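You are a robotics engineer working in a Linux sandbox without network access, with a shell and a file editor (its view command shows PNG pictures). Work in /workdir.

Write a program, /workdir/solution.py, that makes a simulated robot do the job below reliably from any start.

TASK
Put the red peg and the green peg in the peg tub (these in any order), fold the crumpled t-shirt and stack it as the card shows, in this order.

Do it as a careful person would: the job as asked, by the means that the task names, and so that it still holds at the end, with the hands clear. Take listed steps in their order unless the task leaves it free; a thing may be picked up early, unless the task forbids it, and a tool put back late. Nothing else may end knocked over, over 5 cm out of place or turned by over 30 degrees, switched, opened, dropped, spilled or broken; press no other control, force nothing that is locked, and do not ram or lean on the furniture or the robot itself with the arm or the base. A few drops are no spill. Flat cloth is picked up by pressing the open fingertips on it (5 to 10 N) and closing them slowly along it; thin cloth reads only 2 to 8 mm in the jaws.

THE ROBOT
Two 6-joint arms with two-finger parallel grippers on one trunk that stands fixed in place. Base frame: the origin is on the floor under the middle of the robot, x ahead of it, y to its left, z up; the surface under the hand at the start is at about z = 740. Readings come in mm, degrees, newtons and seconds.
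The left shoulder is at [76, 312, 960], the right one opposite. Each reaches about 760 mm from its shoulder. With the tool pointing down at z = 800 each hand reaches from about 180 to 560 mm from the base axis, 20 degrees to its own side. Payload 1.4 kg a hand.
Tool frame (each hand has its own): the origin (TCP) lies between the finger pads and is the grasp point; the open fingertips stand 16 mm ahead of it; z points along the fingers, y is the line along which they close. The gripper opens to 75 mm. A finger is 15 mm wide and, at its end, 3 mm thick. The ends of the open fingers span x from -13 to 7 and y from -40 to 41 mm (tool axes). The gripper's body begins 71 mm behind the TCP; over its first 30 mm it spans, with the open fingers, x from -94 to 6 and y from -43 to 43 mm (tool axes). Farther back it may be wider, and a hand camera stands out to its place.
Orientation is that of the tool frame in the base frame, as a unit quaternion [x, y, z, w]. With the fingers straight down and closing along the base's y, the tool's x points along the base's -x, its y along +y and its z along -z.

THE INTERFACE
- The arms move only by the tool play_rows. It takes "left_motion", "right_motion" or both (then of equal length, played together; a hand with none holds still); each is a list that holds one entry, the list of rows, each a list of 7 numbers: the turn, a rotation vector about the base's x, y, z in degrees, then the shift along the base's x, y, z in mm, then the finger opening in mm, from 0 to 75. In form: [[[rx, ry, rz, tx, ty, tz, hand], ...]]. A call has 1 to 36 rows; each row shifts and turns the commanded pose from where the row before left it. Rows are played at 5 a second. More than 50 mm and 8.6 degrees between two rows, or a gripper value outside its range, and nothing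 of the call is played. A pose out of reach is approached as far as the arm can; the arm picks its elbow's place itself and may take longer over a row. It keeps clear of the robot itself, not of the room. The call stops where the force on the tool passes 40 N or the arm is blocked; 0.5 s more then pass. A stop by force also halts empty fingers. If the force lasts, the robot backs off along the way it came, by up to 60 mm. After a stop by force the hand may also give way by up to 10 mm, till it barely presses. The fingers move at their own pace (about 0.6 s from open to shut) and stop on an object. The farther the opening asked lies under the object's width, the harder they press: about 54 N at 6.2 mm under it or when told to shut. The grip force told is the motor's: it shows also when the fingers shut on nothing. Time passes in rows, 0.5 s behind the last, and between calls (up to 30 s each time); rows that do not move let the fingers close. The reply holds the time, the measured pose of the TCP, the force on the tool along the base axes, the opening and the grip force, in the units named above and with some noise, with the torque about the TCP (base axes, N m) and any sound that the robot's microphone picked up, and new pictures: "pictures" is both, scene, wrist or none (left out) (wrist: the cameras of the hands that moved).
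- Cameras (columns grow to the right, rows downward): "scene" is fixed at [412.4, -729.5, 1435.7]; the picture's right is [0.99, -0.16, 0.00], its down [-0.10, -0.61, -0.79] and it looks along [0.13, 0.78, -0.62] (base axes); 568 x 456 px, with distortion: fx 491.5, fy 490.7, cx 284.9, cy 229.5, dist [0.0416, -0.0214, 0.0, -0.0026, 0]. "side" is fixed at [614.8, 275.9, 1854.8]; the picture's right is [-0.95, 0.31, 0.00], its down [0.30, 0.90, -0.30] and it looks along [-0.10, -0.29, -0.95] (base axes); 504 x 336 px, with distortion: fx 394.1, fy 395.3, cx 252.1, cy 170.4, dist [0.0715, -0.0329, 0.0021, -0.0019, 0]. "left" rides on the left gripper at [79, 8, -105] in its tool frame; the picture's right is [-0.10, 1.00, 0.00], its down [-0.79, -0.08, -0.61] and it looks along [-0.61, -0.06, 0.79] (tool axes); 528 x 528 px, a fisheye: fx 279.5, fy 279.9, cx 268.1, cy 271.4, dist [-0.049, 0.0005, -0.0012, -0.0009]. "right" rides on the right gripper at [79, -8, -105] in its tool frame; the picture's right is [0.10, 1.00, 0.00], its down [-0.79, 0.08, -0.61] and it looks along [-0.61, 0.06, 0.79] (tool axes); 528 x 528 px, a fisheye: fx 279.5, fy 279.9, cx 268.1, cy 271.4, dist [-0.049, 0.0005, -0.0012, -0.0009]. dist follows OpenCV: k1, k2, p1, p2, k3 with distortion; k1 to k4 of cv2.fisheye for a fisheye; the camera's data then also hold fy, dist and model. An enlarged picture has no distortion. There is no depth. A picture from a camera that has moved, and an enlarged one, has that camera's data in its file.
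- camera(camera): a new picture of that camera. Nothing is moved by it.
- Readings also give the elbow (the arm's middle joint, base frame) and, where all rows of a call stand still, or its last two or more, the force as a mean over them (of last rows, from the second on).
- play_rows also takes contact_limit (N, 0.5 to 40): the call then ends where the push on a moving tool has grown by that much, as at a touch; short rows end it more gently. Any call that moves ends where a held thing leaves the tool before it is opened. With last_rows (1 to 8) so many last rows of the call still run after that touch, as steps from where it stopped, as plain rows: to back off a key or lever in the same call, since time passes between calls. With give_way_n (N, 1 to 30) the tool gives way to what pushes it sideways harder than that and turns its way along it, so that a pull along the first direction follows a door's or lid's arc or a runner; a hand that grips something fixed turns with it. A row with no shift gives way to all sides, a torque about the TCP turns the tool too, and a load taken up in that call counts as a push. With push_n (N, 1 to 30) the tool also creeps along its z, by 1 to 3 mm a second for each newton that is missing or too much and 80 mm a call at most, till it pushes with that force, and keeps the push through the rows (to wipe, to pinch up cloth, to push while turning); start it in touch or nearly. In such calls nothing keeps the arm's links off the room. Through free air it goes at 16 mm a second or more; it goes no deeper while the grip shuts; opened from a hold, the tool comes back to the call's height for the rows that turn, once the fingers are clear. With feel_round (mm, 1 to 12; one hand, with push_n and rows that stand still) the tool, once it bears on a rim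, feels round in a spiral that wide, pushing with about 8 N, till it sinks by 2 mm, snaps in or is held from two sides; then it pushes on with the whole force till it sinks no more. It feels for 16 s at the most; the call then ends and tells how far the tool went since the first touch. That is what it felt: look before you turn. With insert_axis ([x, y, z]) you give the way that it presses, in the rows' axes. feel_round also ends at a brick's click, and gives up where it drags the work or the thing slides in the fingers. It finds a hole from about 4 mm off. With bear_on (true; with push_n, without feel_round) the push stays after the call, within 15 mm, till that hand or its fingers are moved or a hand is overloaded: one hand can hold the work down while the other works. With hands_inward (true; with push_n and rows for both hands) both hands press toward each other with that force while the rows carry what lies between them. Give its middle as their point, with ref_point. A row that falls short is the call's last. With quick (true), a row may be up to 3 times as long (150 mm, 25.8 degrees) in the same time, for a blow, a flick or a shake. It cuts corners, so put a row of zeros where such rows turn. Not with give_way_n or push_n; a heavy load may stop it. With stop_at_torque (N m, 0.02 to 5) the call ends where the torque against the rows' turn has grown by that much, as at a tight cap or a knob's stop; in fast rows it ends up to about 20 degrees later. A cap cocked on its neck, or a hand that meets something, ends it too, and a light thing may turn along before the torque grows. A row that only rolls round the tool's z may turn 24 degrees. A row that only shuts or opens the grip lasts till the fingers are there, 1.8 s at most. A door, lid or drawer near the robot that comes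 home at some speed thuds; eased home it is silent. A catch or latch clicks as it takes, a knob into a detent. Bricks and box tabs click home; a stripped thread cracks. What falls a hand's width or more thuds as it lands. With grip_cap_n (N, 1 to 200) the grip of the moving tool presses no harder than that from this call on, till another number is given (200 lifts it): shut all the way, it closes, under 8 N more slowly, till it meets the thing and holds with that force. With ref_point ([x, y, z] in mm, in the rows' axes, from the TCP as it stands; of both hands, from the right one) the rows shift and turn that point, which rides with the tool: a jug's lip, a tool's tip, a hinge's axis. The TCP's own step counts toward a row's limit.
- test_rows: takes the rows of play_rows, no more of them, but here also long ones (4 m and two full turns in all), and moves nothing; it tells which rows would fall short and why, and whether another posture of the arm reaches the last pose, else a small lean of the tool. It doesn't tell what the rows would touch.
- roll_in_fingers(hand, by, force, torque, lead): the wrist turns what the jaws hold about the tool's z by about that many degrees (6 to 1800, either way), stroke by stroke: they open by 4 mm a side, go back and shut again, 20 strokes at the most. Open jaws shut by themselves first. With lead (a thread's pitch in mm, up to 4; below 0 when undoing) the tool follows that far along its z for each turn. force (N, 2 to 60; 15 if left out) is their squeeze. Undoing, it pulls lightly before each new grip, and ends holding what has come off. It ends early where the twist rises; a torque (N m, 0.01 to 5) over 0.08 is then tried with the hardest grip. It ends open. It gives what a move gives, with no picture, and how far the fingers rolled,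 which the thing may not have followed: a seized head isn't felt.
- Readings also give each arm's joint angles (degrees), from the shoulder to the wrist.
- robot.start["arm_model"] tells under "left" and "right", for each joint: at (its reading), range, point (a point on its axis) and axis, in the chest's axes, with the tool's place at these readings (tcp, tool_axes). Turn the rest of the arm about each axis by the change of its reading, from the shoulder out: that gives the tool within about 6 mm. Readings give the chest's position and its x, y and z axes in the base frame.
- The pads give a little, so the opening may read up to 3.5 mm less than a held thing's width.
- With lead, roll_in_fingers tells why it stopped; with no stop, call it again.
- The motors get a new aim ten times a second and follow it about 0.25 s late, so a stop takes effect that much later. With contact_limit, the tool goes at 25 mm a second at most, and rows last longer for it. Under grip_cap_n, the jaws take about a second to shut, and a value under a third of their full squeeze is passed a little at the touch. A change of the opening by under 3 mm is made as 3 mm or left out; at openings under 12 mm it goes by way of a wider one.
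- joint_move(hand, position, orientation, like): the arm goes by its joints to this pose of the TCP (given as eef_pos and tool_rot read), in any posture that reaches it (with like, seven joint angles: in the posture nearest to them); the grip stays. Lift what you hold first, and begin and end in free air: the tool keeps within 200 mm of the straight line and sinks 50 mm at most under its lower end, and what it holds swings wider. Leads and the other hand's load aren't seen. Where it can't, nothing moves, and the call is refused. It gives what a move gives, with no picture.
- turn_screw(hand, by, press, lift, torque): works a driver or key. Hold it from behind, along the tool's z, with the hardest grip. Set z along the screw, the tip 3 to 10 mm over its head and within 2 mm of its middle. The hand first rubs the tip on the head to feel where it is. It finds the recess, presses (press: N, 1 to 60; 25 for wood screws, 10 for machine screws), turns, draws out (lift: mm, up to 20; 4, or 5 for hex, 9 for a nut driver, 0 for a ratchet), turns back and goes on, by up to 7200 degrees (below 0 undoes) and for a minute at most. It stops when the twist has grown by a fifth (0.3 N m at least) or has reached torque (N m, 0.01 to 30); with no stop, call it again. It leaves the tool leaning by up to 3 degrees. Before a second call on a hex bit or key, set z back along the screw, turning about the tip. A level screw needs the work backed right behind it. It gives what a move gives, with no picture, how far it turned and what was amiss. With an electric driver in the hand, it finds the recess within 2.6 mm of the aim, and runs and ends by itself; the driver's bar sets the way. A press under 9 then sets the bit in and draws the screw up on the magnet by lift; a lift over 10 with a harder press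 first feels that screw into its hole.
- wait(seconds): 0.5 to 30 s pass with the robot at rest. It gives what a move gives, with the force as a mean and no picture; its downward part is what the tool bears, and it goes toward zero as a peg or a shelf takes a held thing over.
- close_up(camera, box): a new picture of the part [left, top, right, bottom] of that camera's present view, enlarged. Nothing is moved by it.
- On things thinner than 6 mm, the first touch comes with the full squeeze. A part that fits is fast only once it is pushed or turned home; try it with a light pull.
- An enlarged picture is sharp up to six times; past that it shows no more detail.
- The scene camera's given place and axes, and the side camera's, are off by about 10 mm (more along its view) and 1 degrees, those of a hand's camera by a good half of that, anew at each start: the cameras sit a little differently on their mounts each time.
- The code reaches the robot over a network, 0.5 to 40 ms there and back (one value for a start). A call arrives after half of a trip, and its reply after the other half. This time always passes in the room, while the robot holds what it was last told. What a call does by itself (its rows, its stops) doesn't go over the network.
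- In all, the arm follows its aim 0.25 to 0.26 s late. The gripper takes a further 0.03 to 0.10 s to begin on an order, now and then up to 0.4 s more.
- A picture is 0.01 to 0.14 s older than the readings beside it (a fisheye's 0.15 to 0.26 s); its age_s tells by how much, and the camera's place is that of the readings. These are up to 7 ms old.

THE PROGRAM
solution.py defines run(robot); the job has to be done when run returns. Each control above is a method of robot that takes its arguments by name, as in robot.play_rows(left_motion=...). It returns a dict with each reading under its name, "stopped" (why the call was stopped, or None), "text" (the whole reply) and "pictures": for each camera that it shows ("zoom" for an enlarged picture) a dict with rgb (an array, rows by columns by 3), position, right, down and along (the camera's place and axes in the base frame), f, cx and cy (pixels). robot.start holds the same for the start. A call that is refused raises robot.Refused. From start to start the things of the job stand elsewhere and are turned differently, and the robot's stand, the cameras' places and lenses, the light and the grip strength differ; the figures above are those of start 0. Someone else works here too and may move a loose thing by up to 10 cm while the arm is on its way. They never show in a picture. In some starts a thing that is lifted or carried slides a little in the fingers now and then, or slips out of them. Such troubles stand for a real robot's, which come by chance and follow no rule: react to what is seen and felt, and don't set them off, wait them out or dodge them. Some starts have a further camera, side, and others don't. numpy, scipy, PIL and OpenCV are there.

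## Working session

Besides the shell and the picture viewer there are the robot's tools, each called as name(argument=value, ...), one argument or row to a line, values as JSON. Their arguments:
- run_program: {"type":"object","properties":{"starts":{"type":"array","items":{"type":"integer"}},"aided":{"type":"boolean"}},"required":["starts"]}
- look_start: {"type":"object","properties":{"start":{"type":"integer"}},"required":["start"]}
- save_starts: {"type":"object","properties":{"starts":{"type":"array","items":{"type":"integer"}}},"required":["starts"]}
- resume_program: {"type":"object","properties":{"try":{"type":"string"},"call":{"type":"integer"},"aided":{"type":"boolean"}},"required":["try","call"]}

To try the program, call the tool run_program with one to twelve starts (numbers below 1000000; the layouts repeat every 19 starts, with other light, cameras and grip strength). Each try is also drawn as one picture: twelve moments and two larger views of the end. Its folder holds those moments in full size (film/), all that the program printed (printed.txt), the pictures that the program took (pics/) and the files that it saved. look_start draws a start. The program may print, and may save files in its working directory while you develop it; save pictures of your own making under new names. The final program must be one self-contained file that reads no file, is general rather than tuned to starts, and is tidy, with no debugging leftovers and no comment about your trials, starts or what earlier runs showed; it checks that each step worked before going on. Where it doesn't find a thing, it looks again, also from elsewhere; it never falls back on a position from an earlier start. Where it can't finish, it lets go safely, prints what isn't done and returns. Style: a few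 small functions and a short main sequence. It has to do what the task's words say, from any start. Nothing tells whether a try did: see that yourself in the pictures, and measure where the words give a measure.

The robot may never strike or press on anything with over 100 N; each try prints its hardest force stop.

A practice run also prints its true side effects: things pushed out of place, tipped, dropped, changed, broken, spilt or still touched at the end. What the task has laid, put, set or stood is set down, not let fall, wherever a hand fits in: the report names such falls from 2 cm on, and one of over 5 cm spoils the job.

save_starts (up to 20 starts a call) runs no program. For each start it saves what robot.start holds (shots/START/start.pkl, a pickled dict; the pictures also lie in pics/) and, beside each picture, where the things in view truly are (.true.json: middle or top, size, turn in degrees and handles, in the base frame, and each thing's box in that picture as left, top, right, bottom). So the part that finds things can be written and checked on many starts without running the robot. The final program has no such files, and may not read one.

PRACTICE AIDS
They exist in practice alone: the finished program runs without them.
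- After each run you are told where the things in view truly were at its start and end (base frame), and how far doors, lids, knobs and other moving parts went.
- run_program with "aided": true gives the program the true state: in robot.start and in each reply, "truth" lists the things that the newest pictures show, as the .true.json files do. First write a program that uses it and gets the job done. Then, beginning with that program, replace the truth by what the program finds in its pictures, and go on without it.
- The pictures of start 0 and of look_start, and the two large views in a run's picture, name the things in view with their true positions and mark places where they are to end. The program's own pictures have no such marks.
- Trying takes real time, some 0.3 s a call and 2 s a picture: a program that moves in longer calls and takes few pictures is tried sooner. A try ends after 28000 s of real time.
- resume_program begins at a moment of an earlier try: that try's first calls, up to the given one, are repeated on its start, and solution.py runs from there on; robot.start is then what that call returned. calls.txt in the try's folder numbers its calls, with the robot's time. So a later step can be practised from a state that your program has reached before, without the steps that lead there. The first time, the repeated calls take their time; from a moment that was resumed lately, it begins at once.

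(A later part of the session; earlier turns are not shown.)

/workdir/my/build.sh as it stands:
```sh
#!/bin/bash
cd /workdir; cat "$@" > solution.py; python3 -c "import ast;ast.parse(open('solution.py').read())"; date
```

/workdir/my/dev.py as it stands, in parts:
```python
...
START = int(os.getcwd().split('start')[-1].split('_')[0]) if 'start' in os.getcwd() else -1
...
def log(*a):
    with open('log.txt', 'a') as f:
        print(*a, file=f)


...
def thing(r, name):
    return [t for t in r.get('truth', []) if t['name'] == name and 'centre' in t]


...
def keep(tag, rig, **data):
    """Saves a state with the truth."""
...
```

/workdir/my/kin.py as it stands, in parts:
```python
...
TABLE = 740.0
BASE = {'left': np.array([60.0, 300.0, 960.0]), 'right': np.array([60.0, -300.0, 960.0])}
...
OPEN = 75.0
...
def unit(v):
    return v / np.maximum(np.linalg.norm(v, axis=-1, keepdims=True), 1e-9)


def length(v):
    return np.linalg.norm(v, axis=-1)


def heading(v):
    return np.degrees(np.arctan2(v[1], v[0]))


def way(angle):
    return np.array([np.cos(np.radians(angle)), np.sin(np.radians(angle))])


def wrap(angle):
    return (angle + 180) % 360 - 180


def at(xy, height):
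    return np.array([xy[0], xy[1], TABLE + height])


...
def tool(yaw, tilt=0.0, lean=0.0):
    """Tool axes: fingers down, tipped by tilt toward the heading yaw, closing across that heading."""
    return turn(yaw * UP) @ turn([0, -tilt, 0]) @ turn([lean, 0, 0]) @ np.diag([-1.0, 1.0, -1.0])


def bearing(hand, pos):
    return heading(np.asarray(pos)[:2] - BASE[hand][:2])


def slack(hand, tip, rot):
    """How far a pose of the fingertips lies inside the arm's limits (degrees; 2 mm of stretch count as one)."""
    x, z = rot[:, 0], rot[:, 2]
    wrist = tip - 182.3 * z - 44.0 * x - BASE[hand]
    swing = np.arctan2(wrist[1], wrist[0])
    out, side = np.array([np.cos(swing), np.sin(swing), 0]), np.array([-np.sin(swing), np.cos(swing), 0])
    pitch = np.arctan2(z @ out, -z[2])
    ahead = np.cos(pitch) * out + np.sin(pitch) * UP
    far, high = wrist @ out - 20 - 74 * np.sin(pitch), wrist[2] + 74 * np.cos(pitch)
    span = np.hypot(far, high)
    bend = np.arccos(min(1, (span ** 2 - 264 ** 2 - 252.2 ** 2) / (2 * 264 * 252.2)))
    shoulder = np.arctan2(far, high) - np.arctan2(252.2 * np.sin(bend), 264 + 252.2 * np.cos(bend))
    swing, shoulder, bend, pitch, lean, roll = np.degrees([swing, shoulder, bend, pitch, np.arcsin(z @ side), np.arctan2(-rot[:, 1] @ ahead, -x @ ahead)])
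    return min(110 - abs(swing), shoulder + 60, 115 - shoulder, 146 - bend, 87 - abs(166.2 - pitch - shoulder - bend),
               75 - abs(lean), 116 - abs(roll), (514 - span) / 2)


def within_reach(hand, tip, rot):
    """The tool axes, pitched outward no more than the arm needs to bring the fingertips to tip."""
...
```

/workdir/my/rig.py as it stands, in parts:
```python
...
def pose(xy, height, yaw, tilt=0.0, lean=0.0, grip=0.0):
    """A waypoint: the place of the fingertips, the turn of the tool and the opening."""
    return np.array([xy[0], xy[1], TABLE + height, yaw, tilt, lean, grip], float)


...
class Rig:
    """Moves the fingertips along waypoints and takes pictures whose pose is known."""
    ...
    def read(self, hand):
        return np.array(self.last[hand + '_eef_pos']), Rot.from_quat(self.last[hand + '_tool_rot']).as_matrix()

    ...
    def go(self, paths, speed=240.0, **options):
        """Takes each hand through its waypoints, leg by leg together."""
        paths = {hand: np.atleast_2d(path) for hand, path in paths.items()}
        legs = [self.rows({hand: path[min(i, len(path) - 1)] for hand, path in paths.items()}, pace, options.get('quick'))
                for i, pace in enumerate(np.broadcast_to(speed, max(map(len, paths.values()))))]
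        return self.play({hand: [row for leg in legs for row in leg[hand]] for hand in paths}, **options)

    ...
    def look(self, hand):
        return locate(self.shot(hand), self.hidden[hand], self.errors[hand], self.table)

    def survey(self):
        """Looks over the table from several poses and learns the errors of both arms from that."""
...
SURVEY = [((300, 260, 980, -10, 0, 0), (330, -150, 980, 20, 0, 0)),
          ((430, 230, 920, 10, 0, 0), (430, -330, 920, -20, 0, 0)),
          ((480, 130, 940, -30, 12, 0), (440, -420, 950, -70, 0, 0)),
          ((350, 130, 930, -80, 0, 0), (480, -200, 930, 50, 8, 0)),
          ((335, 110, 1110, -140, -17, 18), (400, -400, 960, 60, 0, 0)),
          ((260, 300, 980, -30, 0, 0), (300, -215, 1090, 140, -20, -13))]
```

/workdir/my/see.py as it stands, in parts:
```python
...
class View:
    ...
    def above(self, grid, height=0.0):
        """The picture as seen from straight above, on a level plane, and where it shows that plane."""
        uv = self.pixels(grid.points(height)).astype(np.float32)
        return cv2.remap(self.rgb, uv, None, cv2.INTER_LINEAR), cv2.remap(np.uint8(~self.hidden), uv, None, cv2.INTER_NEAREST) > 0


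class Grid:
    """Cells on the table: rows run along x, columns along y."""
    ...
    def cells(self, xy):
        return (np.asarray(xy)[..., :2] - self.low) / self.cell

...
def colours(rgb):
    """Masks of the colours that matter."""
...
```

```bash
cd /workdir; cat > my/e4.py <<'E'

OVERVIEW = {'right': np.r_[SURVEY[-1][1], OPEN], 'left': np.array([250, 59, 1150, -134, -6, 33, OPEN], float)}
PARK = {'left': pose((280, 260), 220, -30, grip=OPEN)}
WORK = Grid((100, -800), (800, 300), 2.0)


def box_hidden(view, t):
    a = way(t['yaw']); b = way(t['yaw'] + 90)
    pts = [np.r_[np.array(t['centre'][:2]) + i * a * (t['size'][0] / 2 + 6) + j * b * (t['size'][1] / 2 + 6), z] for i in (-1, 1) for j in (-1, 1) for z in t['foot_top_z']]
    pts = np.array(pts); d = pts - view.place
    hits = view.place + d * ((TABLE + 3 - view.place[2]) / d[:, 2:])
    m = np.zeros(WORK.shape, np.uint8)
    cv2.fillConvexPoly(m, cv2.convexHull(np.int32(WORK.cells(hits)[:, ::-1])), 1)
    return m > 0


def cloth(rig, view):
    rgb, seen = view.above(WORK, 3)
    c = colours(rgb)
    m = (c['yellow'] | c['red'] | c['blue']) & seen
    for t in rig.boxes:
        m &= ~box_hidden(view, t)
    m = ndimage.binary_opening(ndimage.binary_closing(m, iterations=2), iterations=1)
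    lab, n = ndimage.label(m)
    return ndimage.binary_fill_holes(lab == 1 + np.argmax(ndimage.sum(c['yellow'], lab, range(1, n + 1))))


def stance(hand, xy, across, swing=0):
    """(cost, yaw, tilt) for a pinch that closes along the heading across, as near as the arm allows; None if out of reach."""
    best = None
    for yaw in bearing(hand, xy) + np.arange(-110, 111, 5):
        off = abs((yaw + 90 - across + 90) % 180 - 90)
        if best and off > best[0] or (xy - 130 * way(yaw))[0] < 170:
            continue
        for tilt in range(0, 37, 4):
            if slack(hand, at(xy, -12), tool(yaw, tilt)) >= 4:
                cost = 0.5 * off + tilt + 0.1 * abs(yaw + swing / 2 - bearing(hand, xy))
                best = min(best or (999,), (cost, yaw, tilt))
                break
    return best


def pinch(rig, spots, opening=36, depth=10):
    """spots: for each hand (xy, yaw, tilt)."""
    path = lambda *steps: {hand: [pose(xy, height, yaw, tilt, grip=grip) for height, grip in steps] for hand, (xy, yaw, tilt) in spots.items()}
    log('pinch', spots)
    rig.go(path((150, opening)), 450, quick=True)
    rig.go(path((30, opening), (-depth, opening), (-depth - 0.4, opening), (-depth - 1.4, 0), (-depth - 1.8, 0)), speed=[240, 70, 1.01, 1.01, 1.01])


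def snap(rig, tag, hand='right'):
    rig.go({hand: OVERVIEW[hand], **({'left': PARK['left']} if hand == 'right' else {})}, 450, quick=True)
    view = rig.look(hand)
    rig.last['truth'] = rig.robot.camera(camera='scene')['truth']
    m = cloth(rig, view)
    keep(tag, rig, view=view, mask=m)
    return WORK.xy(np.argwhere(m))


def inset(pts, tip, by=12):
    tip = pts[length(pts - tip).argmin()]
    inward = unit(pts[length(pts - tip) < 45].mean(0) - tip)
    return tip + by * inward, heading(inward)


def clip(hand, xy, yaw):
    return np.clip(yaw, bearing(hand, xy) - 105, bearing(hand, xy) + 105)


def line(rig, xy, across, hold):
    _, yaw, tilt = stance('right', xy, across)
    pinch(rig, {'right': (xy, yaw, tilt)})
    x = 330
    rig.go({'right': [pose(xy, 120, yaw, tilt), pose((x, -130), 560, 20), pose((x, -110), 510, 20), pose((x, -400), 200, -30), pose((x, -620), 20, -50)]})
    if not hold:
        rig.go({'right': [pose((x, -621), 20, -50, grip=50), pose((x, -640), 120, -50, grip=OPEN)]}, speed=[2, 240])


def spread(rig, spots, lay, width, stretch, grab=('left', 'right')):
    """lay: (start of the middle, end of the middle, heading from the right hand to the left)."""
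    side = heading(spots['left'][0] - spots['right'][0])
    stances = {hand: (xy, *stance(hand, xy, across)[1:]) for hand, (xy, across) in spots.items() if hand in grab}
    pinch(rig, {hand: stances[hand] for hand in grab})
    first = {hand: rig.aim[hand].copy() for hand in BASE}

    def both(mid, height, width, grip=0):
        out = {}
        for hand, sign in zip(BASE, (1, -1)):
            xy = mid + sign * width / 2 * way(lay[2])
            out[hand] = pose(xy, height, clip(hand, xy, first[hand][3] + wrap(lay[2] - side)), grip=grip)
        return out

    def path(*steps):
        return {hand: [both(*step)[hand] for step in steps] for hand in BASE}

    a, b = np.array(lay[0], float), np.array(lay[1], float)
    top = np.array([np.clip(a[0], 300, 480), a[1]])
    up = path((top, 480, width - 20))
    rig.go({hand: [pose(first[hand][:2], 90, *first[hand][3:5]), *up[hand]] for hand in BASE})
    if stretch:
        rig.go(path((top, 480, width + stretch)), speed=25, contact_limit=4)
        width = length(rig.tip('left') - rig.tip('right'))
        log('stretched', width)
        width -= 8
    rig.last['truth'] = (r := rig.robot.camera(camera='scene'))['truth']
    keep('hang', rig, scene=r['pictures']['scene'])
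    run = length(b - a)
    ok = rig.go(path((a, run + 60, width), (b - 40 * unit(b - a), 50, width), (b, 16, width)))
    ends = {hand: rig.aim[hand].copy() for hand in BASE}
    rig.go({hand: [p + (0, 0, 1, 0, 0, 0, 50), p + (*(10 * unit(b - a)), 130, 0, 0, 0, 50)] for hand, p in ends.items()}, speed=[2, 240])
    return {hand: p[:2] for hand, p in ends.items()}


def assign(pts, p, q):
    """The hands for two tips; None if they can't reach them."""
    p, q = sorted((p, q), key=lambda t: -t[1] + 0.2 * t[0])
    spots = {'left': inset(pts, p), 'right': inset(pts, q)}
    if all(stance(hand, *spots[hand]) for hand in BASE):
        return spots


def run(robot):
    rig = Rig(robot)
    rig.survey()
    rig.boxes = []
    for cam in ('left', 'right', 'scene'):
        r = robot.camera(camera=cam)
        rig.boxes += thing(r, 'folded yellow t-shirt') + thing(r, 'peg tub')
    edge = min(t['centre'][1] for t in rig.boxes if 'folded' in t['name']) - 100
    pts = snap(rig, 'start')
    mid = pts.mean(0)
    ok = pts[length(pts - BASE['right'][:2]) < 540]
    tip = ok[length(ok - mid).argmax()]
    singles = 1 + (START in (0, 2, 3, 5, 13, 15))
    for cycle in range(singles):
        line(rig, *inset(pts, tip), hold=cycle == singles - 1)
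        pts = snap(rig, 'line', 'left' if cycle == singles - 1 else 'right')
        tip = pts[length(pts - (330, -620)).argmax()]
    spots = {'left': inset(pts, tip), 'right': (rig.aim['right'][:2].copy(), 0)}
    grab = ('left',)
    kind = 'any'
    for cycle in range(5 - singles):
        width = length(spots['left'][0] - spots['right'][0])
        y = min(edge - 40, 0) - width / 2 - (20 if kind != 'hem' else 0)
        lay = ((230, y), (560, y), 90)
        if kind == 'hem':
            lay = ((600, y), (200, y), 90)
        ends = spread(rig, spots, lay, width, 0 if kind == 'hem' else 110, grab)
        grab = ('left', 'right')
        pts = snap(rig, kind)
        if kind == 'hem':
            return
        t = thing(rig.last, 'yellow t-shirt')[0]
        c = np.array(t['own_corners'])[:, :2]
        hull = cv2.convexHull(np.float32(pts))
        bare = [cv2.pointPolygonTest(hull, tuple(map(float, p)), True) < 22 and np.sort(length(c - p))[1] > 45 for p in c]
        log('bare', bare)
        spots = None
        for kind, i in (('hem', 0), ('sleeves', 2)):
            if bare[i] and bare[i + 1] and (spots := assign(pts, c[i], c[i + 1])):
                break
        if not spots:
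            kind = 'any'
            tip = pts[pts[:, 0].argmin()]
            spots = assign(pts, tip, max(ends.values(), key=lambda e: length(e - tip))) or assign(pts, tip, ends['left'])
        if not spots:
            log('no pair')
            return
E
my/build.sh my/kin.py my/see.py my/rig.py my/dev.py my/e4.py
cat > my/t7.py <<'E'
exec(open('solution.py').read())
for h,xy,a in(('left',(330,-150),0),('left',(330,-230),90),('left',(560,-30),0),('left',(230,-120),45),('left',(230,-250),45),('right',(230,-400),45),('right',(560,-500),0),('right',(200,-300),0),('right',(180,-400),0)):
    print(h,xy,stance(h,np.array(xy,float),a))
for h,xy,z,yaw in (('left',(560,-60),16,-90),('left',(560,-60),16,-30),('left',(600,-60),460,-90),('left',(230,-60),390,-90),('right',(230,-500),390,-90),('right',(230,-340),390,0),('right',(230,-340),390,90),('right',(300,-340),480,90),('right',(200,-340),16,90),('right',(200,-340),16,0),('right',(330,-130),560,20)):
    R=within_reach(h,at(xy,z),tool(yaw)); print(h,xy,z,yaw,slack(h,at(xy,z),R).round(1),np.degrees(np.arccos(-R[2,2])).round())
E
python3 my/t7.py
```

```text
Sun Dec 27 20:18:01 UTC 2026
left (330, -150) (np.float64(15.481878266036759), np.float64(-89.03624346792648), 12)
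left (330, -230) (np.float64(47.50208080295669), np.float64(-33.00416160591338), 28)
left (560, -30) (np.float64(44.2875944086981), np.float64(-73.4248111826038), 32)
left (230, -120) (np.float64(17.48188652992728), np.float64(-77.96377305985456), 0)
left (230, -250) (np.float64(33.912048192126626), np.float64(-62.82409638425325), 24)
right (230, -400) (np.float64(19.732772459729944), np.float64(-75.46554491945989), 0)
right (560, -500) (np.float64(11.900704743175908), np.float64(88.19859051364818), 0)
right (200, -300) None
right (180, -400) (np.float64(5.097214453867409), np.float64(-89.80557109226518), 0)
left (560, -60) 16 -90 2.9 26.0
left (560, -60) 16 -30 3.3 30.0
left (600, -60) 460 -90 3.3 76.0
left (230, -60) 390 -90 2.8 31.0
right (230, -500) 390 -90 2.4 29.0
right (230, -340) 390 0 2.5 37.0
right (230, -340) 390 90 2.1 44.0
right (300, -340) 480 90 2.1 45.0
right (200, -340) 16 90 2.2 8.0
right (200, -340) 16 0 5.8 0.0
right (330, -130) 560 20 2.1 61.0<string>:63: RuntimeWarning: invalid value encountered in arccos
```

```bash
cd /workdir; sed -i 's|bend = np.arccos(min(1, (span \*\* 2 - 264 \*\* 2 - 252.2 \*\* 2) / (2 \* 264 \* 252.2)))|bend = np.arccos(max(-1, min(1, (span ** 2 - 264 ** 2 - 252.2 ** 2) / (2 * 264 * 252.2))))|' my/kin.py; grep -n "bend = " my/kin.py; my/build.sh my/kin.py my/see.py my/rig.py my/dev.py my/e4.py
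```

```text
63:    bend = np.arccos(max(-1, min(1, (span ** 2 - 264 ** 2 - 252.2 ** 2) / (2 * 264 * 252.2))))
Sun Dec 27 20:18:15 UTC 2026
```

run_program(
  starts=[0,1,2,3,4,5,8,13,14,15,16,18],
  aided=true,
)

```text
start 0: the program ran to its end; ended at 440 s after 100 calls; force stops 0; side effects: none; picture: runs/007_start0/film.png
truly, at the start (base frame, mm): red peg middle [528.0, 279.0, 747.0], turned -81.0 degrees; peg tub top [612.0, 145.0, 744.0], turned -69.0 degrees; green peg middle [588.0, 2.0, 747.0], turned -97.0 degrees; yellow t-shirt middle [423.0, -103.0, 768.0], its own corners (two of the hem, then the upper outer ends) [[411.0, -158.0, 741.0], [335.0, -71.0, 742.0], [332.0, -78.0, 742.0], [473.0, -118.0, 741.0]], the middle of its top edge [469.0, -44.0, 745.0], 19% lying open; folded yellow t-shirt middle [338.0, 155.0, 771.0], turned -91.0 degrees; folded yellow t-shirt middle [348.0, 145.0, 750.0], turned -93.0 degrees; peg tub middle [612.0, 145.0, 762.0], turned -69.0 degrees
truly, at the end (base frame, mm): red peg middle [528.0, 279.0, 747.0], turned -81.0 degrees; peg tub top [612.0, 145.0, 744.0], turned -69.0 degrees; green peg middle [588.0, 2.0, 747.0], turned -97.0 degrees; yellow t-shirt middle [378.0, -122.0, 751.0], its own corners (two of the hem, then the upper outer ends) [[191.0, -257.0, 744.0], [220.0, 16.0, 742.0], [493.0, 60.0, 745.0], [455.0, -267.0, 741.0]], the middle of its top edge [494.0, -121.0, 752.0], 68% lying open; folded yellow t-shirt middle [338.0, 155.0, 771.0], turned -91.0 degrees; folded yellow t-shirt middle [348.0, 145.0, 750.0], turned -93.0 degrees; peg tub middle [612.0, 145.0, 762.0], turned -69.0 degrees

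start 1: the program ran to its end; ended at 96 s after 71 calls; force stops 0; side effects: none; picture: runs/007_start1/film.png
truly, at the start (base frame, mm): red peg middle [544.0, 384.0, 747.0], turned 161.0 degrees; peg tub top [602.0, 241.0, 744.0], turned -93.0 degrees; green peg middle [524.0, 64.0, 747.0], turned -139.0 degrees; yellow t-shirt middle [431.0, -85.0, 768.0], its own corners (two of the hem, then the upper outer ends) [[399.0, -131.0, 741.0], [363.0, -20.0, 742.0], [358.0, -26.0, 742.0], [472.0, -118.0, 741.0]], the middle of its top edge [497.0, -49.0, 745.0], 19% lying open; folded yellow t-shirt middle [289.0, 263.0, 771.0], turned -81.0 degrees; folded yellow t-shirt middle [303.0, 264.0, 750.0], turned -83.0 degrees
truly, at the end (base frame, mm): red peg middle [544.0, 384.0, 747.0], turned 161.0 degrees; peg tub top [602.0, 241.0, 744.0], turned -93.0 degrees; green peg middle [526.0, 65.0, 747.0], turned -137.0 degrees; yellow t-shirt middle [460.0, -44.0, 762.0], its own corners (two of the hem, then the upper outer ends) [[367.0, -36.0, 742.0], [319.0, -143.0, 752.0], [400.0, -42.0, 788.0], [409.0, 18.0, 742.0]], the middle of its top edge [485.0, 16.0, 763.0], 24% lying open; folded yellow t-shirt middle [289.0, 263.0, 771.0], turned -81.0 degrees; folded yellow t-shirt middle [303.0, 264.0, 750.0], turned -83.0 degrees; folding card middle [719.0, -87.0, 873.0], turned -104.0 degrees; peg tub middle [602.0, 241.0, 762.0], turned -93.0 degrees

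start 2: the program ran to its end; ended at 133 s after 69 calls; force stops 0; side effects: none; picture: runs/007_start2/film.png
truly, at the start (base frame, mm): red peg middle [480.0, 167.0, 747.0], turned -90.0 degrees; peg tub top [523.0, 34.0, 744.0], turned -121.0 degrees; green peg middle [539.0, 221.0, 747.0], turned -96.0 degrees; yellow t-shirt middle [417.0, -168.0, 768.0], its own corners (two of the hem, then the upper outer ends) [[378.0, -209.0, 741.0], [358.0, -96.0, 742.0], [352.0, -100.0, 742.0], [452.0, -206.0, 741.0]], the middle of its top edge [487.0, -141.0, 745.0], 19% lying open; folded yellow t-shirt middle [280.0, 123.0, 771.0], turned -87.0 degrees; folded yellow t-shirt middle [293.0, 118.0, 750.0], turned -90.0 degrees; peg tub middle [523.0, 34.0, 762.0], turned -121.0 degrees
truly, at the end (base frame, mm): red peg middle [480.0, 167.0, 747.0], turned -90.0 degrees; peg tub top [521.0, 70.0, 744.0], turned -124.0 degrees; green peg middle [539.0, 221.0, 747.0], turned -96.0 degrees; yellow t-shirt middle [471.0, -191.0, 758.0], its own corners (two of the hem, then the upper outer ends) [[530.0, -392.0, 742.0], [506.0, -267.0, 742.0], [530.0, -18.0, 751.0], [512.0, -229.0, 758.0]], the middle of its top edge [379.0, -101.0, 746.0], 36% lying open; folded yellow t-shirt middle [280.0, 123.0, 771.0], turned -87.0 degrees; folded yellow t-shirt middle [293.0, 118.0, 750.0], turned -90.0 degrees; peg tub middle [521.0, 70.0, 762.0], turned -124.0 degrees

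start 3: the program crashed; ended at 344 s after 75 calls; force stops 0; side effects: school tee is still touched; picture: runs/007_start3/film.png
truly, at the start (base frame, mm): red peg middle [661.0, 269.0, 747.0], turned 1.0 degrees; peg tub top [607.0, 151.0, 744.0], turned -76.0 degrees; green peg middle [460.0, -35.0, 747.0], turned -133.0 degrees; yellow t-shirt middle [430.0, -224.0, 768.0], its own corners (two of the hem, then the upper outer ends) [[395.0, -268.0, 741.0], [365.0, -157.0, 742.0], [359.0, -162.0, 742.0], [469.0, -259.0, 741.0]], the middle of its top edge [497.0, -191.0, 745.0], 19% lying open; folded yellow t-shirt middle [336.0, 130.0, 771.0], turned -87.0 degrees; folded yellow t-shirt middle [349.0, 125.0, 750.0], turned -89.0 degrees
truly, at the end (base frame, mm): red peg middle [661.0, 269.0, 747.0], turned 1.0 degrees; peg tub top [607.0, 151.0, 744.0], turned -76.0 degrees; green peg middle [519.0, -24.0, 747.0], turned -134.0 degrees; yellow t-shirt middle [359.0, -507.0, 758.0], its own corners (two of the hem, then the upper outer ends) [[345.0, -368.0, 743.0], [268.0, -400.0, 742.0], [254.0, -493.0, 747.0], [439.0, -415.0, 741.0]], the middle of its top edge [420.0, -494.0, 782.0], 27% lying open; folded yellow t-shirt middle [336.0, 130.0, 771.0], turned -87.0 degrees; folded yellow t-shirt middle [349.0, 125.0, 750.0], turned -89.0 degrees
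Traceback (most recent call last):
  File "solution.py", line 588, in run
    ends = spread(rig, spots, lay, width, 0 if kind == 'hem' else 110, grab)
  File "solution.py", line 522, in spread
    stances = {hand: (xy, *stance(hand, xy, across)[1:]) for hand, (xy, across) in spots.items() if hand in grab}
                           ~~~~~~~~~~~~~~~~~~~~~~~~^^^^
TypeError: 'NoneType' object is not subscriptable

start 4: the program crashed; ended at 42 s after 31 calls; force stops 0; side effects: school tee is still touched; picture: runs/007_start4/film.png
truly, at the start (base frame, mm): red peg middle [512.0, 42.0, 747.0], turned -105.0 degrees; peg tub top [638.0, 106.0, 744.0], turned -98.0 degrees; green peg middle [422.0, 256.0, 747.0], turned -151.0 degrees; yellow t-shirt middle [508.0, -284.0, 768.0], its own corners (two of the hem, then the upper outer ends) [[485.0, -335.0, 741.0], [429.0, -234.0, 742.0], [425.0, -240.0, 742.0], [555.0, -308.0, 741.0]], the middle of its top edge [566.0, -236.0, 745.0], 19% lying open; folded yellow t-shirt middle [330.0, 106.0, 771.0], turned -91.0 degrees; folded yellow t-shirt middle [340.0, 96.0, 750.0], turned -94.0 degrees
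truly, at the end (base frame, mm): red peg middle [512.0, 42.0, 747.0], turned -105.0 degrees; peg tub top [638.0, 106.0, 744.0], turned -98.0 degrees; green peg middle [422.0, 256.0, 747.0], turned -151.0 degrees; yellow t-shirt middle [341.0, -487.0, 757.0], its own corners (two of the hem, then the upper outer ends) [[358.0, -338.0, 742.0], [264.0, -375.0, 742.0], [244.0, -467.0, 769.0], [466.0, -381.0, 759.0]], the middle of its top edge [382.0, -512.0, 760.0], 31% lying open; folded yellow t-shirt middle [330.0, 106.0, 771.0], turned -91.0 degrees; folded yellow t-shirt middle [340.0, 96.0, 750.0], turned -94.0 degrees
Traceback (most recent call last):
  File "solution.py", line 588, in run
    ends = spread(rig, spots, lay, width, 0 if kind == 'hem' else 110, grab)
  File "solution.py", line 522, in spread
    stances = {hand: (xy, *stance(hand, xy, across)[1:]) for hand, (xy, across) in spots.items() if hand in grab}
                           ~~~~~~~~~~~~~~~~~~~~~~~~^^^^
TypeError: 'NoneType' object is not subscriptable

start 5: the program crashed; ended at 67 s after 39 calls; force stops 0; side effects: school tee is still touched; picture: runs/007_start5/film.png
truly, at the start (base frame, mm): red peg middle [478.0, 160.0, 747.0], turned -53.0 degrees; peg tub top [659.0, 115.0, 744.0], turned -81.0 degrees; green peg middle [555.0, -94.0, 747.0], turned 26.0 degrees; yellow t-shirt middle [395.0, -221.0, 768.0], its own corners (two of the hem, then the upper outer ends) [[379.0, -275.0, 741.0], [310.0, -182.0, 742.0], [306.0, -189.0, 742.0], [444.0, -239.0, 741.0]], the middle of its top edge [445.0, -165.0, 745.0], 19% lying open; folded yellow t-shirt middle [283.0, 70.0, 771.0], turned -85.0 degrees; folded yellow t-shirt middle [296.0, 66.0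, 750.0], turned -88.0 degrees
truly, at the end (base frame, mm): red peg middle [478.0, 160.0, 747.0], turned -53.0 degrees; peg tub top [659.0, 115.0, 744.0], turned -81.0 degrees; green peg middle [555.0, -94.0, 747.0], turned 26.0 degrees; yellow t-shirt middle [348.0, -490.0, 758.0], its own corners (two of the hem, then the upper outer ends) [[419.0, -345.0, 743.0], [286.0, -372.0, 742.0], [256.0, -445.0, 754.0], [445.0, -389.0, 762.0]], the middle of its top edge [381.0, -507.0, 782.0], 28% lying open; folded yellow t-shirt middle [283.0, 70.0, 771.0], turned -85.0 degrees; folded yellow t-shirt middle [296.0, 66.0, 750.0], turned -88.0 degrees
Traceback (most recent call last):
  File "solution.py", line 588, in run
    ends = spread(rig, spots, lay, width, 0 if kind == 'hem' else 110, grab)
  File "solution.py", line 522, in spread
    stances = {hand: (xy, *stance(hand, xy, across)[1:]) for hand, (xy, across) in spots.items() if hand in grab}
                           ~~~~~~~~~~~~~~~~~~~~~~~~^^^^
TypeError: 'NoneType' object is not subscriptable

start 8: the program ran to its end; ended at 104 s after 71 calls; force stops 0; side effects: none; picture: runs/007_start8/film.png
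truly, at the start (base frame, mm): red peg middle [514.0, 354.0, 747.0], turned -82.0 degrees; peg tub top [655.0, 145.0, 744.0], turned -97.0 degrees; green peg middle [534.0, 137.0, 747.0], turned -96.0 degrees; yellow t-shirt middle [383.0, -155.0, 768.0], its own corners (two of the hem, then the upper outer ends) [[352.0, -201.0, 741.0], [315.0, -92.0, 742.0], [309.0, -97.0, 742.0], [424.0, -187.0, 741.0]], the middle of its top edge [449.0, -118.0, 745.0], 19% lying open; folded yellow t-shirt middle [285.0, 207.0, 771.0], turned -95.0 degrees; folded yellow t-shirt middle [295.0, 194.0, 750.0], turned -97.0 degrees
truly, at the end (base frame, mm): red peg middle [514.0, 354.0, 747.0], turned -82.0 degrees; peg tub top [655.0, 145.0, 744.0], turned -97.0 degrees; green peg middle [534.0, 137.0, 747.0], turned -96.0 degrees; yellow t-shirt middle [492.0, -60.0, 763.0], its own corners (two of the hem, then the upper outer ends) [[413.0, -97.0, 741.0], [332.0, -80.0, 744.0], [409.0, -15.0, 741.0], [452.0, -15.0, 747.0]], the middle of its top edge [573.0, -64.0, 744.0], 23% lying open; folded yellow t-shirt middle [285.0, 207.0, 771.0], turned -95.0 degrees; folded yellow t-shirt middle [295.0, 194.0, 750.0], turned -97.0 degrees; peg tub middle [655.0, 145.0, 762.0], turned -97.0 degrees; folding card middle [760.0, -160.0, 873.0], turned -84.0 degrees

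start 13: the program crashed; ended at 66 s after 39 calls; force stops 0; side effects: school tee is still touched; picture: runs/007_start13/film.png
truly, at the start (base frame, mm): red peg middle [458.0, 167.0, 747.0], turned -80.0 degrees; peg tub top [564.0, 155.0, 744.0], turned -69.0 degrees; green peg middle [591.0, -87.0, 747.0], turned 108.0 degrees; yellow t-shirt middle [398.0, -207.0, 768.0], its own corners (two of the hem, then the upper outer ends) [[356.0, -245.0, 741.0], [347.0, -129.0, 742.0], [340.0, -133.0, 742.0], [430.0, -249.0, 741.0]], the middle of its top edge [471.0, -187.0, 745.0], 19% lying open; folded yellow t-shirt middle [278.0, 148.0, 771.0], turned -89.0 degrees; folded yellow t-shirt middle [289.0, 140.0, 750.0], turned -92.0 degrees; peg tub middle [564.0, 155.0, 762.0], turned -69.0 degrees
truly, at the end (base frame, mm): red peg middle [458.0, 167.0, 747.0], turned -80.0 degrees; peg tub top [564.0, 155.0, 744.0], turned -69.0 degrees; green peg middle [591.0, -87.0, 747.0], turned 108.0 degrees; yellow t-shirt middle [341.0, -487.0, 757.0], its own corners (two of the hem, then the upper outer ends) [[305.0, -333.0, 742.0], [254.0, -367.0, 742.0], [247.0, -504.0, 753.0], [431.0, -371.0, 741.0]], the middle of its top edge [378.0, -510.0, 787.0], 31% lying open; folded yellow t-shirt middle [278.0, 148.0, 771.0], turned -89.0 degrees; folded yellow t-shirt middle [289.0, 140.0, 750.0], turned -92.0 degrees
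Traceback (most recent call last):
  File "solution.py", line 588, in run
    ends = spread(rig, spots, lay, width, 0 if kind == 'hem' else 110, grab)
  File "solution.py", line 522, in spread
    stances = {hand: (xy, *stance(hand, xy, across)[1:]) for hand, (xy, across) in spots.items() if hand in grab}
                           ~~~~~~~~~~~~~~~~~~~~~~~~^^^^
TypeError: 'NoneType' object is not subscriptable

start 14: the program ran to its end; ended at 79 s after 50 calls; force stops 0; side effects: none; picture: runs/007_start14/film.png
truly, at the start (base frame, mm): red peg middle [543.0, 275.0, 747.0], turned -105.0 degrees; peg tub top [651.0, 265.0, 744.0], turned -113.0 degrees; green peg middle [620.0, 32.0, 747.0], turned 142.0 degrees; yellow t-shirt middle [484.0, -160.0, 768.0], its own corners (two of the hem, then the upper outer ends) [[450.0, -205.0, 741.0], [418.0, -94.0, 742.0], [412.0, -99.0, 742.0], [524.0, -194.0, 741.0]], the middle of its top edge [551.0, -126.0, 745.0], 19% lying open; folded yellow t-shirt middle [336.0, 216.0, 771.0], turned -89.0 degrees; folded yellow t-shirt middle [347.0, 208.0, 750.0], turned -91.0 degrees
truly, at the end (base frame, mm): red peg middle [543.0, 275.0, 747.0], turned -105.0 degrees; peg tub top [651.0, 265.0, 744.0], turned -113.0 degrees; green peg middle [620.0, 32.0, 747.0], turned 142.0 degrees; yellow t-shirt middle [453.0, -42.0, 761.0], its own corners (two of the hem, then the upper outer ends) [[323.0, -58.0, 742.0], [342.0, -181.0, 749.0], [393.0, -33.0, 790.0], [367.0, -15.0, 741.0]], the middle of its top edge [474.0, 10.0, 767.0], 28% lying open; folded yellow t-shirt middle [336.0, 216.0, 771.0], turned -89.0 degrees; folded yellow t-shirt middle [347.0, 208.0, 750.0], turned -91.0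 degrees; peg tub middle [651.0, 265.0, 762.0], turned -113.0 degrees

start 15: the program ran to its end; ended at 100 s after 58 calls; force stops 0; side effects: none; picture: runs/007_start15/film.png
truly, at the start (base frame, mm): red peg middle [566.0, 199.0, 747.0], turned -28.0 degrees; peg tub top [617.0, 52.0, 744.0], turned -87.0 degrees; green peg middle [383.0, -14.0, 747.0], turned 146.0 degrees; yellow t-shirt middle [438.0, -199.0, 768.0], its own corners (two of the hem, then the upper outer ends) [[401.0, -241.0, 741.0], [377.0, -128.0, 742.0], [371.0, -133.0, 742.0], [475.0, -236.0, 741.0]], the middle of its top edge [507.0, -170.0, 745.0], 19% lying open; folded yellow t-shirt middle [295.0, 176.0, 771.0], turned -98.0 degrees; folded yellow t-shirt middle [304.0, 161.0, 750.0], turned -101.0 degrees; peg tub middle [617.0, 52.0, 762.0], turned -87.0 degrees
truly, at the end (base frame, mm): red peg middle [566.0, 199.0, 747.0], turned -28.0 degrees; peg tub top [622.0, 55.0, 744.0], turned -85.0 degrees; green peg middle [391.0, -7.0, 747.0], turned 154.0 degrees; yellow t-shirt middle [462.0, -38.0, 764.0], its own corners (two of the hem, then the upper outer ends) [[323.0, -50.0, 746.0], [355.0, -90.0, 780.0], [368.0, -10.0, 776.0], [441.0, -70.0, 741.0]], the middle of its top edge [441.0, 7.0, 745.0], 22% lying open; folded yellow t-shirt middle [295.0, 176.0, 771.0], turned -98.0 degrees; folded yellow t-shirt middle [304.0, 161.0, 750.0], turned -101.0 degrees

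start 16: the program ran to its end; ended at 122 s after 60 calls; force stops 0; side effects: none; picture: runs/007_start16/film.png
truly, at the start (base frame, mm): red peg middle [516.0, 502.0, 747.0], turned -102.0 degrees; peg tub top [601.0, 369.0, 744.0], turned -85.0 degrees; green peg middle [550.0, 220.0, 747.0], turned -38.0 degrees; yellow t-shirt middle [496.0, 47.0, 768.0], its own corners (two of the hem, then the upper outer ends) [[495.0, -10.0, 741.0], [404.0, 62.0, 742.0], [402.0, 55.0, 742.0], [548.0, 42.0, 741.0]], the middle of its top edge [531.0, 113.0, 745.0], 19% lying open; folded yellow t-shirt middle [335.0, 381.0, 771.0], turned -87.0 degrees; folded yellow t-shirt middle [348.0, 375.0, 750.0], turned -89.0 degrees
truly, at the end (base frame, mm): red peg middle [516.0, 502.0, 747.0], turned -102.0 degrees; peg tub top [601.0, 369.0, 744.0], turned -85.0 degrees; green peg middle [550.0, 220.0, 747.0], turned -38.0 degrees; yellow t-shirt middle [395.0, -142.0, 750.0], its own corners (two of the hem, then the upper outer ends) [[204.0, -290.0, 742.0], [203.0, 9.0, 746.0], [482.0, 36.0, 741.0], [460.0, -312.0, 741.0]], the middle of its top edge [561.0, -152.0, 742.0], 78% lying open; folded yellow t-shirt middle [335.0, 381.0, 771.0], turned -87.0 degrees; folded yellow t-shirt middle [348.0, 375.0, 750.0], turned -89.0 degrees; peg tub middle [601.0, 369.0, 762.0], turned -85.0 degrees

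start 18: the program crashed; ended at 46 s after 31 calls; force stops 0; side effects: school tee is still touched; picture: runs/007_start18/film.png
truly, at the start (base frame, mm): red peg middle [522.0, 191.0, 747.0], turned 64.0 degrees; peg tub top [669.0, 175.0, 744.0], turned -83.0 degrees; green peg middle [620.0, -22.0, 747.0], turned -67.0 degrees; yellow t-shirt middle [403.0, -144.0, 768.0], its own corners (two of the hem, then the upper outer ends) [[401.0, -200.0, 741.0], [311.0, -127.0, 742.0], [309.0, -134.0, 742.0], [455.0, -149.0, 741.0]], the middle of its top edge [438.0, -77.0, 745.0], 19% lying open; folded yellow t-shirt middle [337.0, 170.0, 771.0], turned -91.0 degrees; folded yellow t-shirt middle [347.0, 161.0, 750.0], turned -93.0 degrees
truly, at the end (base frame, mm): red peg middle [522.0, 191.0, 747.0], turned 64.0 degrees; peg tub top [669.0, 175.0, 744.0], turned -83.0 degrees; green peg middle [620.0, -22.0, 747.0], turned -67.0 degrees; yellow t-shirt middle [325.0, -462.0, 757.0], its own corners (two of the hem, then the upper outer ends) [[331.0, -281.0, 742.0], [288.0, -383.0, 741.0], [264.0, -520.0, 741.0], [431.0, -337.0, 758.0]], the middle of its top edge [396.0, -508.0, 755.0], 30% lying open; folded yellow t-shirt middle [337.0, 170.0, 771.0], turned -91.0 degrees; folded yellow t-shirt middle [347.0, 161.0, 750.0], turned -93.0 degrees
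Traceback (most recent call last):
  File "solution.py", line 588, in run
    ends = spread(rig, spots, lay, width, 0 if kind == 'hem' else 110, grab)
  File "solution.py", line 522, in spread
    stances = {hand: (xy, *stance(hand, xy, across)[1:]) for hand, (xy, across) in spots.items() if hand in grab}
                           ~~~~~~~~~~~~~~~~~~~~~~~~^^^^
TypeError: 'NoneType' object is not subscriptable
```

```bash
cd /workdir; python3 my/show.py 2 5 'runs/007_start0/k*' 'runs/007_start16/k*' 'runs/007_start1/k*' 'runs/007_start2/k*' 'runs/007_start3/k*' 'runs/007_start14/k*'; cut -c1-260 runs/007_start16/log.txt | tail -n +8
```

```text
calib 1409 0.17
calib 1386 0.17
  [25.1|72] r [ 300 -214 1089] e[-1  0 -1] F[ 0 -1 -1] w74.9 f0 l [278 262 959] e[-2  2 -1] F[1 2 0] w74.9 f0
locate 75 [-0.4 -0.1  0.2  0.8  1.2  2.4] 0.16
## 1 start t=25.1 open 0.19 top 821.0 [[495, -10, 741], [404, 62, 742], [402, 55, 742], [548, 42, 741], [531, 113, 745]]
pinch {'right': (array([533.9, -30. ]), np.float64(-0.32622373502582036), 16)}
  [27.0|77] r [533 -31 894] e[-1 -1  4] F[1 1 2] w36.0 f0
  [35.8|237] r [542 -22 749] e[ 7  7 20] F[-5 -3  5] w7.0 f8
  [43.6|311] r [ 327 -582  790] e- F[-6  5  0] w4.3 f55
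  [44.3|322] r [ 329 -619  761] e[-1  2  1] F[-5  5  0] w4.3 f55
  [45.8|361] l [ 251   61 1145] e[ 1  2 -5] F[ 0  3 -5] w74.9 f0
locate 8 [-0.5 -0.1  1.1 -0.8 -0.3  0. ] 1.49
## 2 line t=45.8 open 0.35 top 805.0 [[266, -586, 742], [261, -385, 760], [260, -259, 753], [342, -422, 741], [325, -339, 745]]
pinch {'left': (array([ 245.2, -294.8]), np.float64(-102.7063453199701), 36)}
  [47.5|393] l [ 241 -295  883] e[-4  0 -7] F[-5 10 -1] w36.0 f0
  [52.7|446] l [ 248 -310  754] e[  3 -15  25] F[-2  3  4] w2.4 f55
  [57.0|494] l [ 298  -31 1216] e[-2 -1 -4] F[ 3 -6  8] w2.2 f56 r [ 297 -346 1215] e[-3 -1 -5] F[ 0  0 -2] w4.1 f55
  [57.9|500] l [ 297  -30 1214] e[ -2 -64  -6] F[0 0 0] w2.2 f55 r [ 296 -347 1214] e[-5 61 -6] F[-1  0  0] w4.1 f55 stopped in row 2 (left hand): the force on the tool changed by as much as was asked; the commanded pose now lies on the row's line, as far alon
stretched 316.71576109735497
## 3 hang t=57.9 open 0.18 top 1229.0 [[265, -328, 1148], [269, -120, 1171], [305, -4, 1207], [295, -397, 960], [321, -150, 990]]
  [62.1|539] l [560 -34 761] e[0 0 5] F[-11   9   2] w2.2 f55 r [ 564 -342  759] e[3 1 3] F[-12   1   1] w4.1 f55
  [69.7|580] l [571 -36 882] e[ 1 -2 -4] F[-8  7 -3] w50.2 f0 r [ 569 -343  883] e[-1 -1 -3] F[11 -2  1] w50.2 f0
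  [72.1|583] r [ 302 -215 1091] e[ 2 -1  1] F[1 1 3] w74.9 f0 l [283 261 961] e[3 1 1] F[ 4 -2  1] w74.9 f0
locate 15 [ 0.2 -0.2 -4.2  3.9 -0.9 -3.1] 1.15
## 4 any t=72.1 open 0.55 top 782.0 [[478, -335, 757], [492, -120, 766], [567, 2, 752], [317, -390, 743], [375, -140, 742]]
bare [False, False, np.True_, np.True_]
pinch {'left': (array([558.3,  -7.2]), np.float64(-41.65347323882637), 24), 'right': (array([ 332. , -383.4]), np.float64(-57.038264957858914), 0)}
  [75.5|589] l [563  -6 893] e[5 1 3] F[ 6 -2  1] w35.8 f0 r [ 334 -385  890] e[ 2 -1  0] F[ 4 -1  1] w36.0 f0
  [84.6|638] l [568 -14 747] e[10 -7 19] F[ 2 -1  5] w3.4 f48 r [ 340 -382  742] e[ 7  1 13] F[-1  0  9] w3.1 f52
  [88.8|693] l [ 304  -29 1221] e[4 1 1] F[ 0 -1 -1] w3.1 f47 r [ 303 -446 1220] e[2 2 0] F[0 0 0] w2.9 f51
  [89.6|701] l [ 302  -29 1221] e[  3 -64   1] F[ 3 -1  3] w3.1 f47 r [ 302 -447 1219] e[ 0 66 -1] F[2 1 4] w2.9 f51 stopped in row 1 (left hand): the force on the tool changed by as much as was asked; the commanded pose now lies on the row's line, as far alon
stretched 417.2608617298546
## 5 hang t=89.6 open 0.22 top 1242.0 [[327, -395, 904], [339, -89, 903], [301, -27, 1220], [292, -447, 1214], [269, -238, 1095]]
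  [93.6|750] l [557 -39 760] e[-3 -4  4] F[-10   5   1] w3.1 f48 r [ 561 -445  760] e[ 1 -1  4] F[ 6 -2  1] w2.9 f51
  [101.2|819] l [567 -38 884] e[-3 -3 -2] F[11 -7  2] w50.2 f0 r [ 569 -446  885] e[-1 -2 -1] F[-3  0 -1] w49.9 f0
  [103.2|823] r [ 301 -212 1094] e[0 3 4] F[ 1 -1  2] w74.9 f0 l [281 260 964] e[1 0 4] F[ 3 -2  2] w74.9 f0
locate 11 [ 0.1 -0.  -3.3  3.6 -0.5 -3.2] 1.1
## 6 sleeves t=103.2 open 0.58 top 776.0 [[309, -396, 746], [305, -88, 744], [560, -24, 752], [551, -463, 742], [437, -242, 746]]
bare [np.True_, np.True_, np.True_, np.True_]
pinch {'left': (array([ 310.9, -101.8]), np.float64(-143.01491706641553), 0), 'right': (array([ 319.2, -386.3]), np.float64(-48.4165630970715), 0)}
  [105.5|829] l [ 313 -100  891] e[2 2 1] F[-4  9 -2] w36.0 f0 r [ 319 -387  891] e[-1 -1  1] F[ 5 -2  1] w36.0 f0
  [110.1|863] l [ 318 -110  745] e[ 6 -8 17] F[0 0 5] w2.6 f56 r [ 325 -383  741] e[ 5  3 13] F[0 0 9] w2.4 f55
  [113.4|887] l [ 477  -13 1211] e[-2 -3 -9] F[-1  0 -1] w2.6 f55 r [ 477 -277 1217] e[-3 -3 -3] F[6 1 6] w2.4 f55
## 7 hang t=113.4 open 0.19 top 1232.0 [[466, -278, 1224], [467, -15, 1211], [489, 9, 876], [469, -306, 892], [501, -160, 818]]
  [117.8|932] l [247  -5 797] e[48 -5 41] F[1 1 2] w2.6 f55 r [ 244 -283  792] e[44  2 36] F[ 5  1 -1] w2.4 f55 left hand out of reach, approached as far as the arm can: row 19 (row 19: the arm would meet the robot's body; short by 6.0 mm and 0.0 degrees)
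  [119.9|949] l [236   4 921] e[-1  8 -7] F[-2  2 -3] w49.7 f0 r [ 230 -284  922] e[-4 -1  0] F[-1  1 -2] w50.4 f0
  [122.1|953] r [ 296 -216 1088] e[-4 -2 -2] F[-1  0 -2] w74.4 f0 l [276 266 955] e[-4  6 -5] F[-2  1 -2] w74.9 f0
locate 8 [ 0.2  0.  -1.  -0.2  0.4 -0.2] 1.58
## 8 hem t=122.1 open 0.78 top 795.0 [[204, -290, 742], [203, 9, 746], [482, 36, 741], [460, -312, 741], [561, -152, 742]]
```

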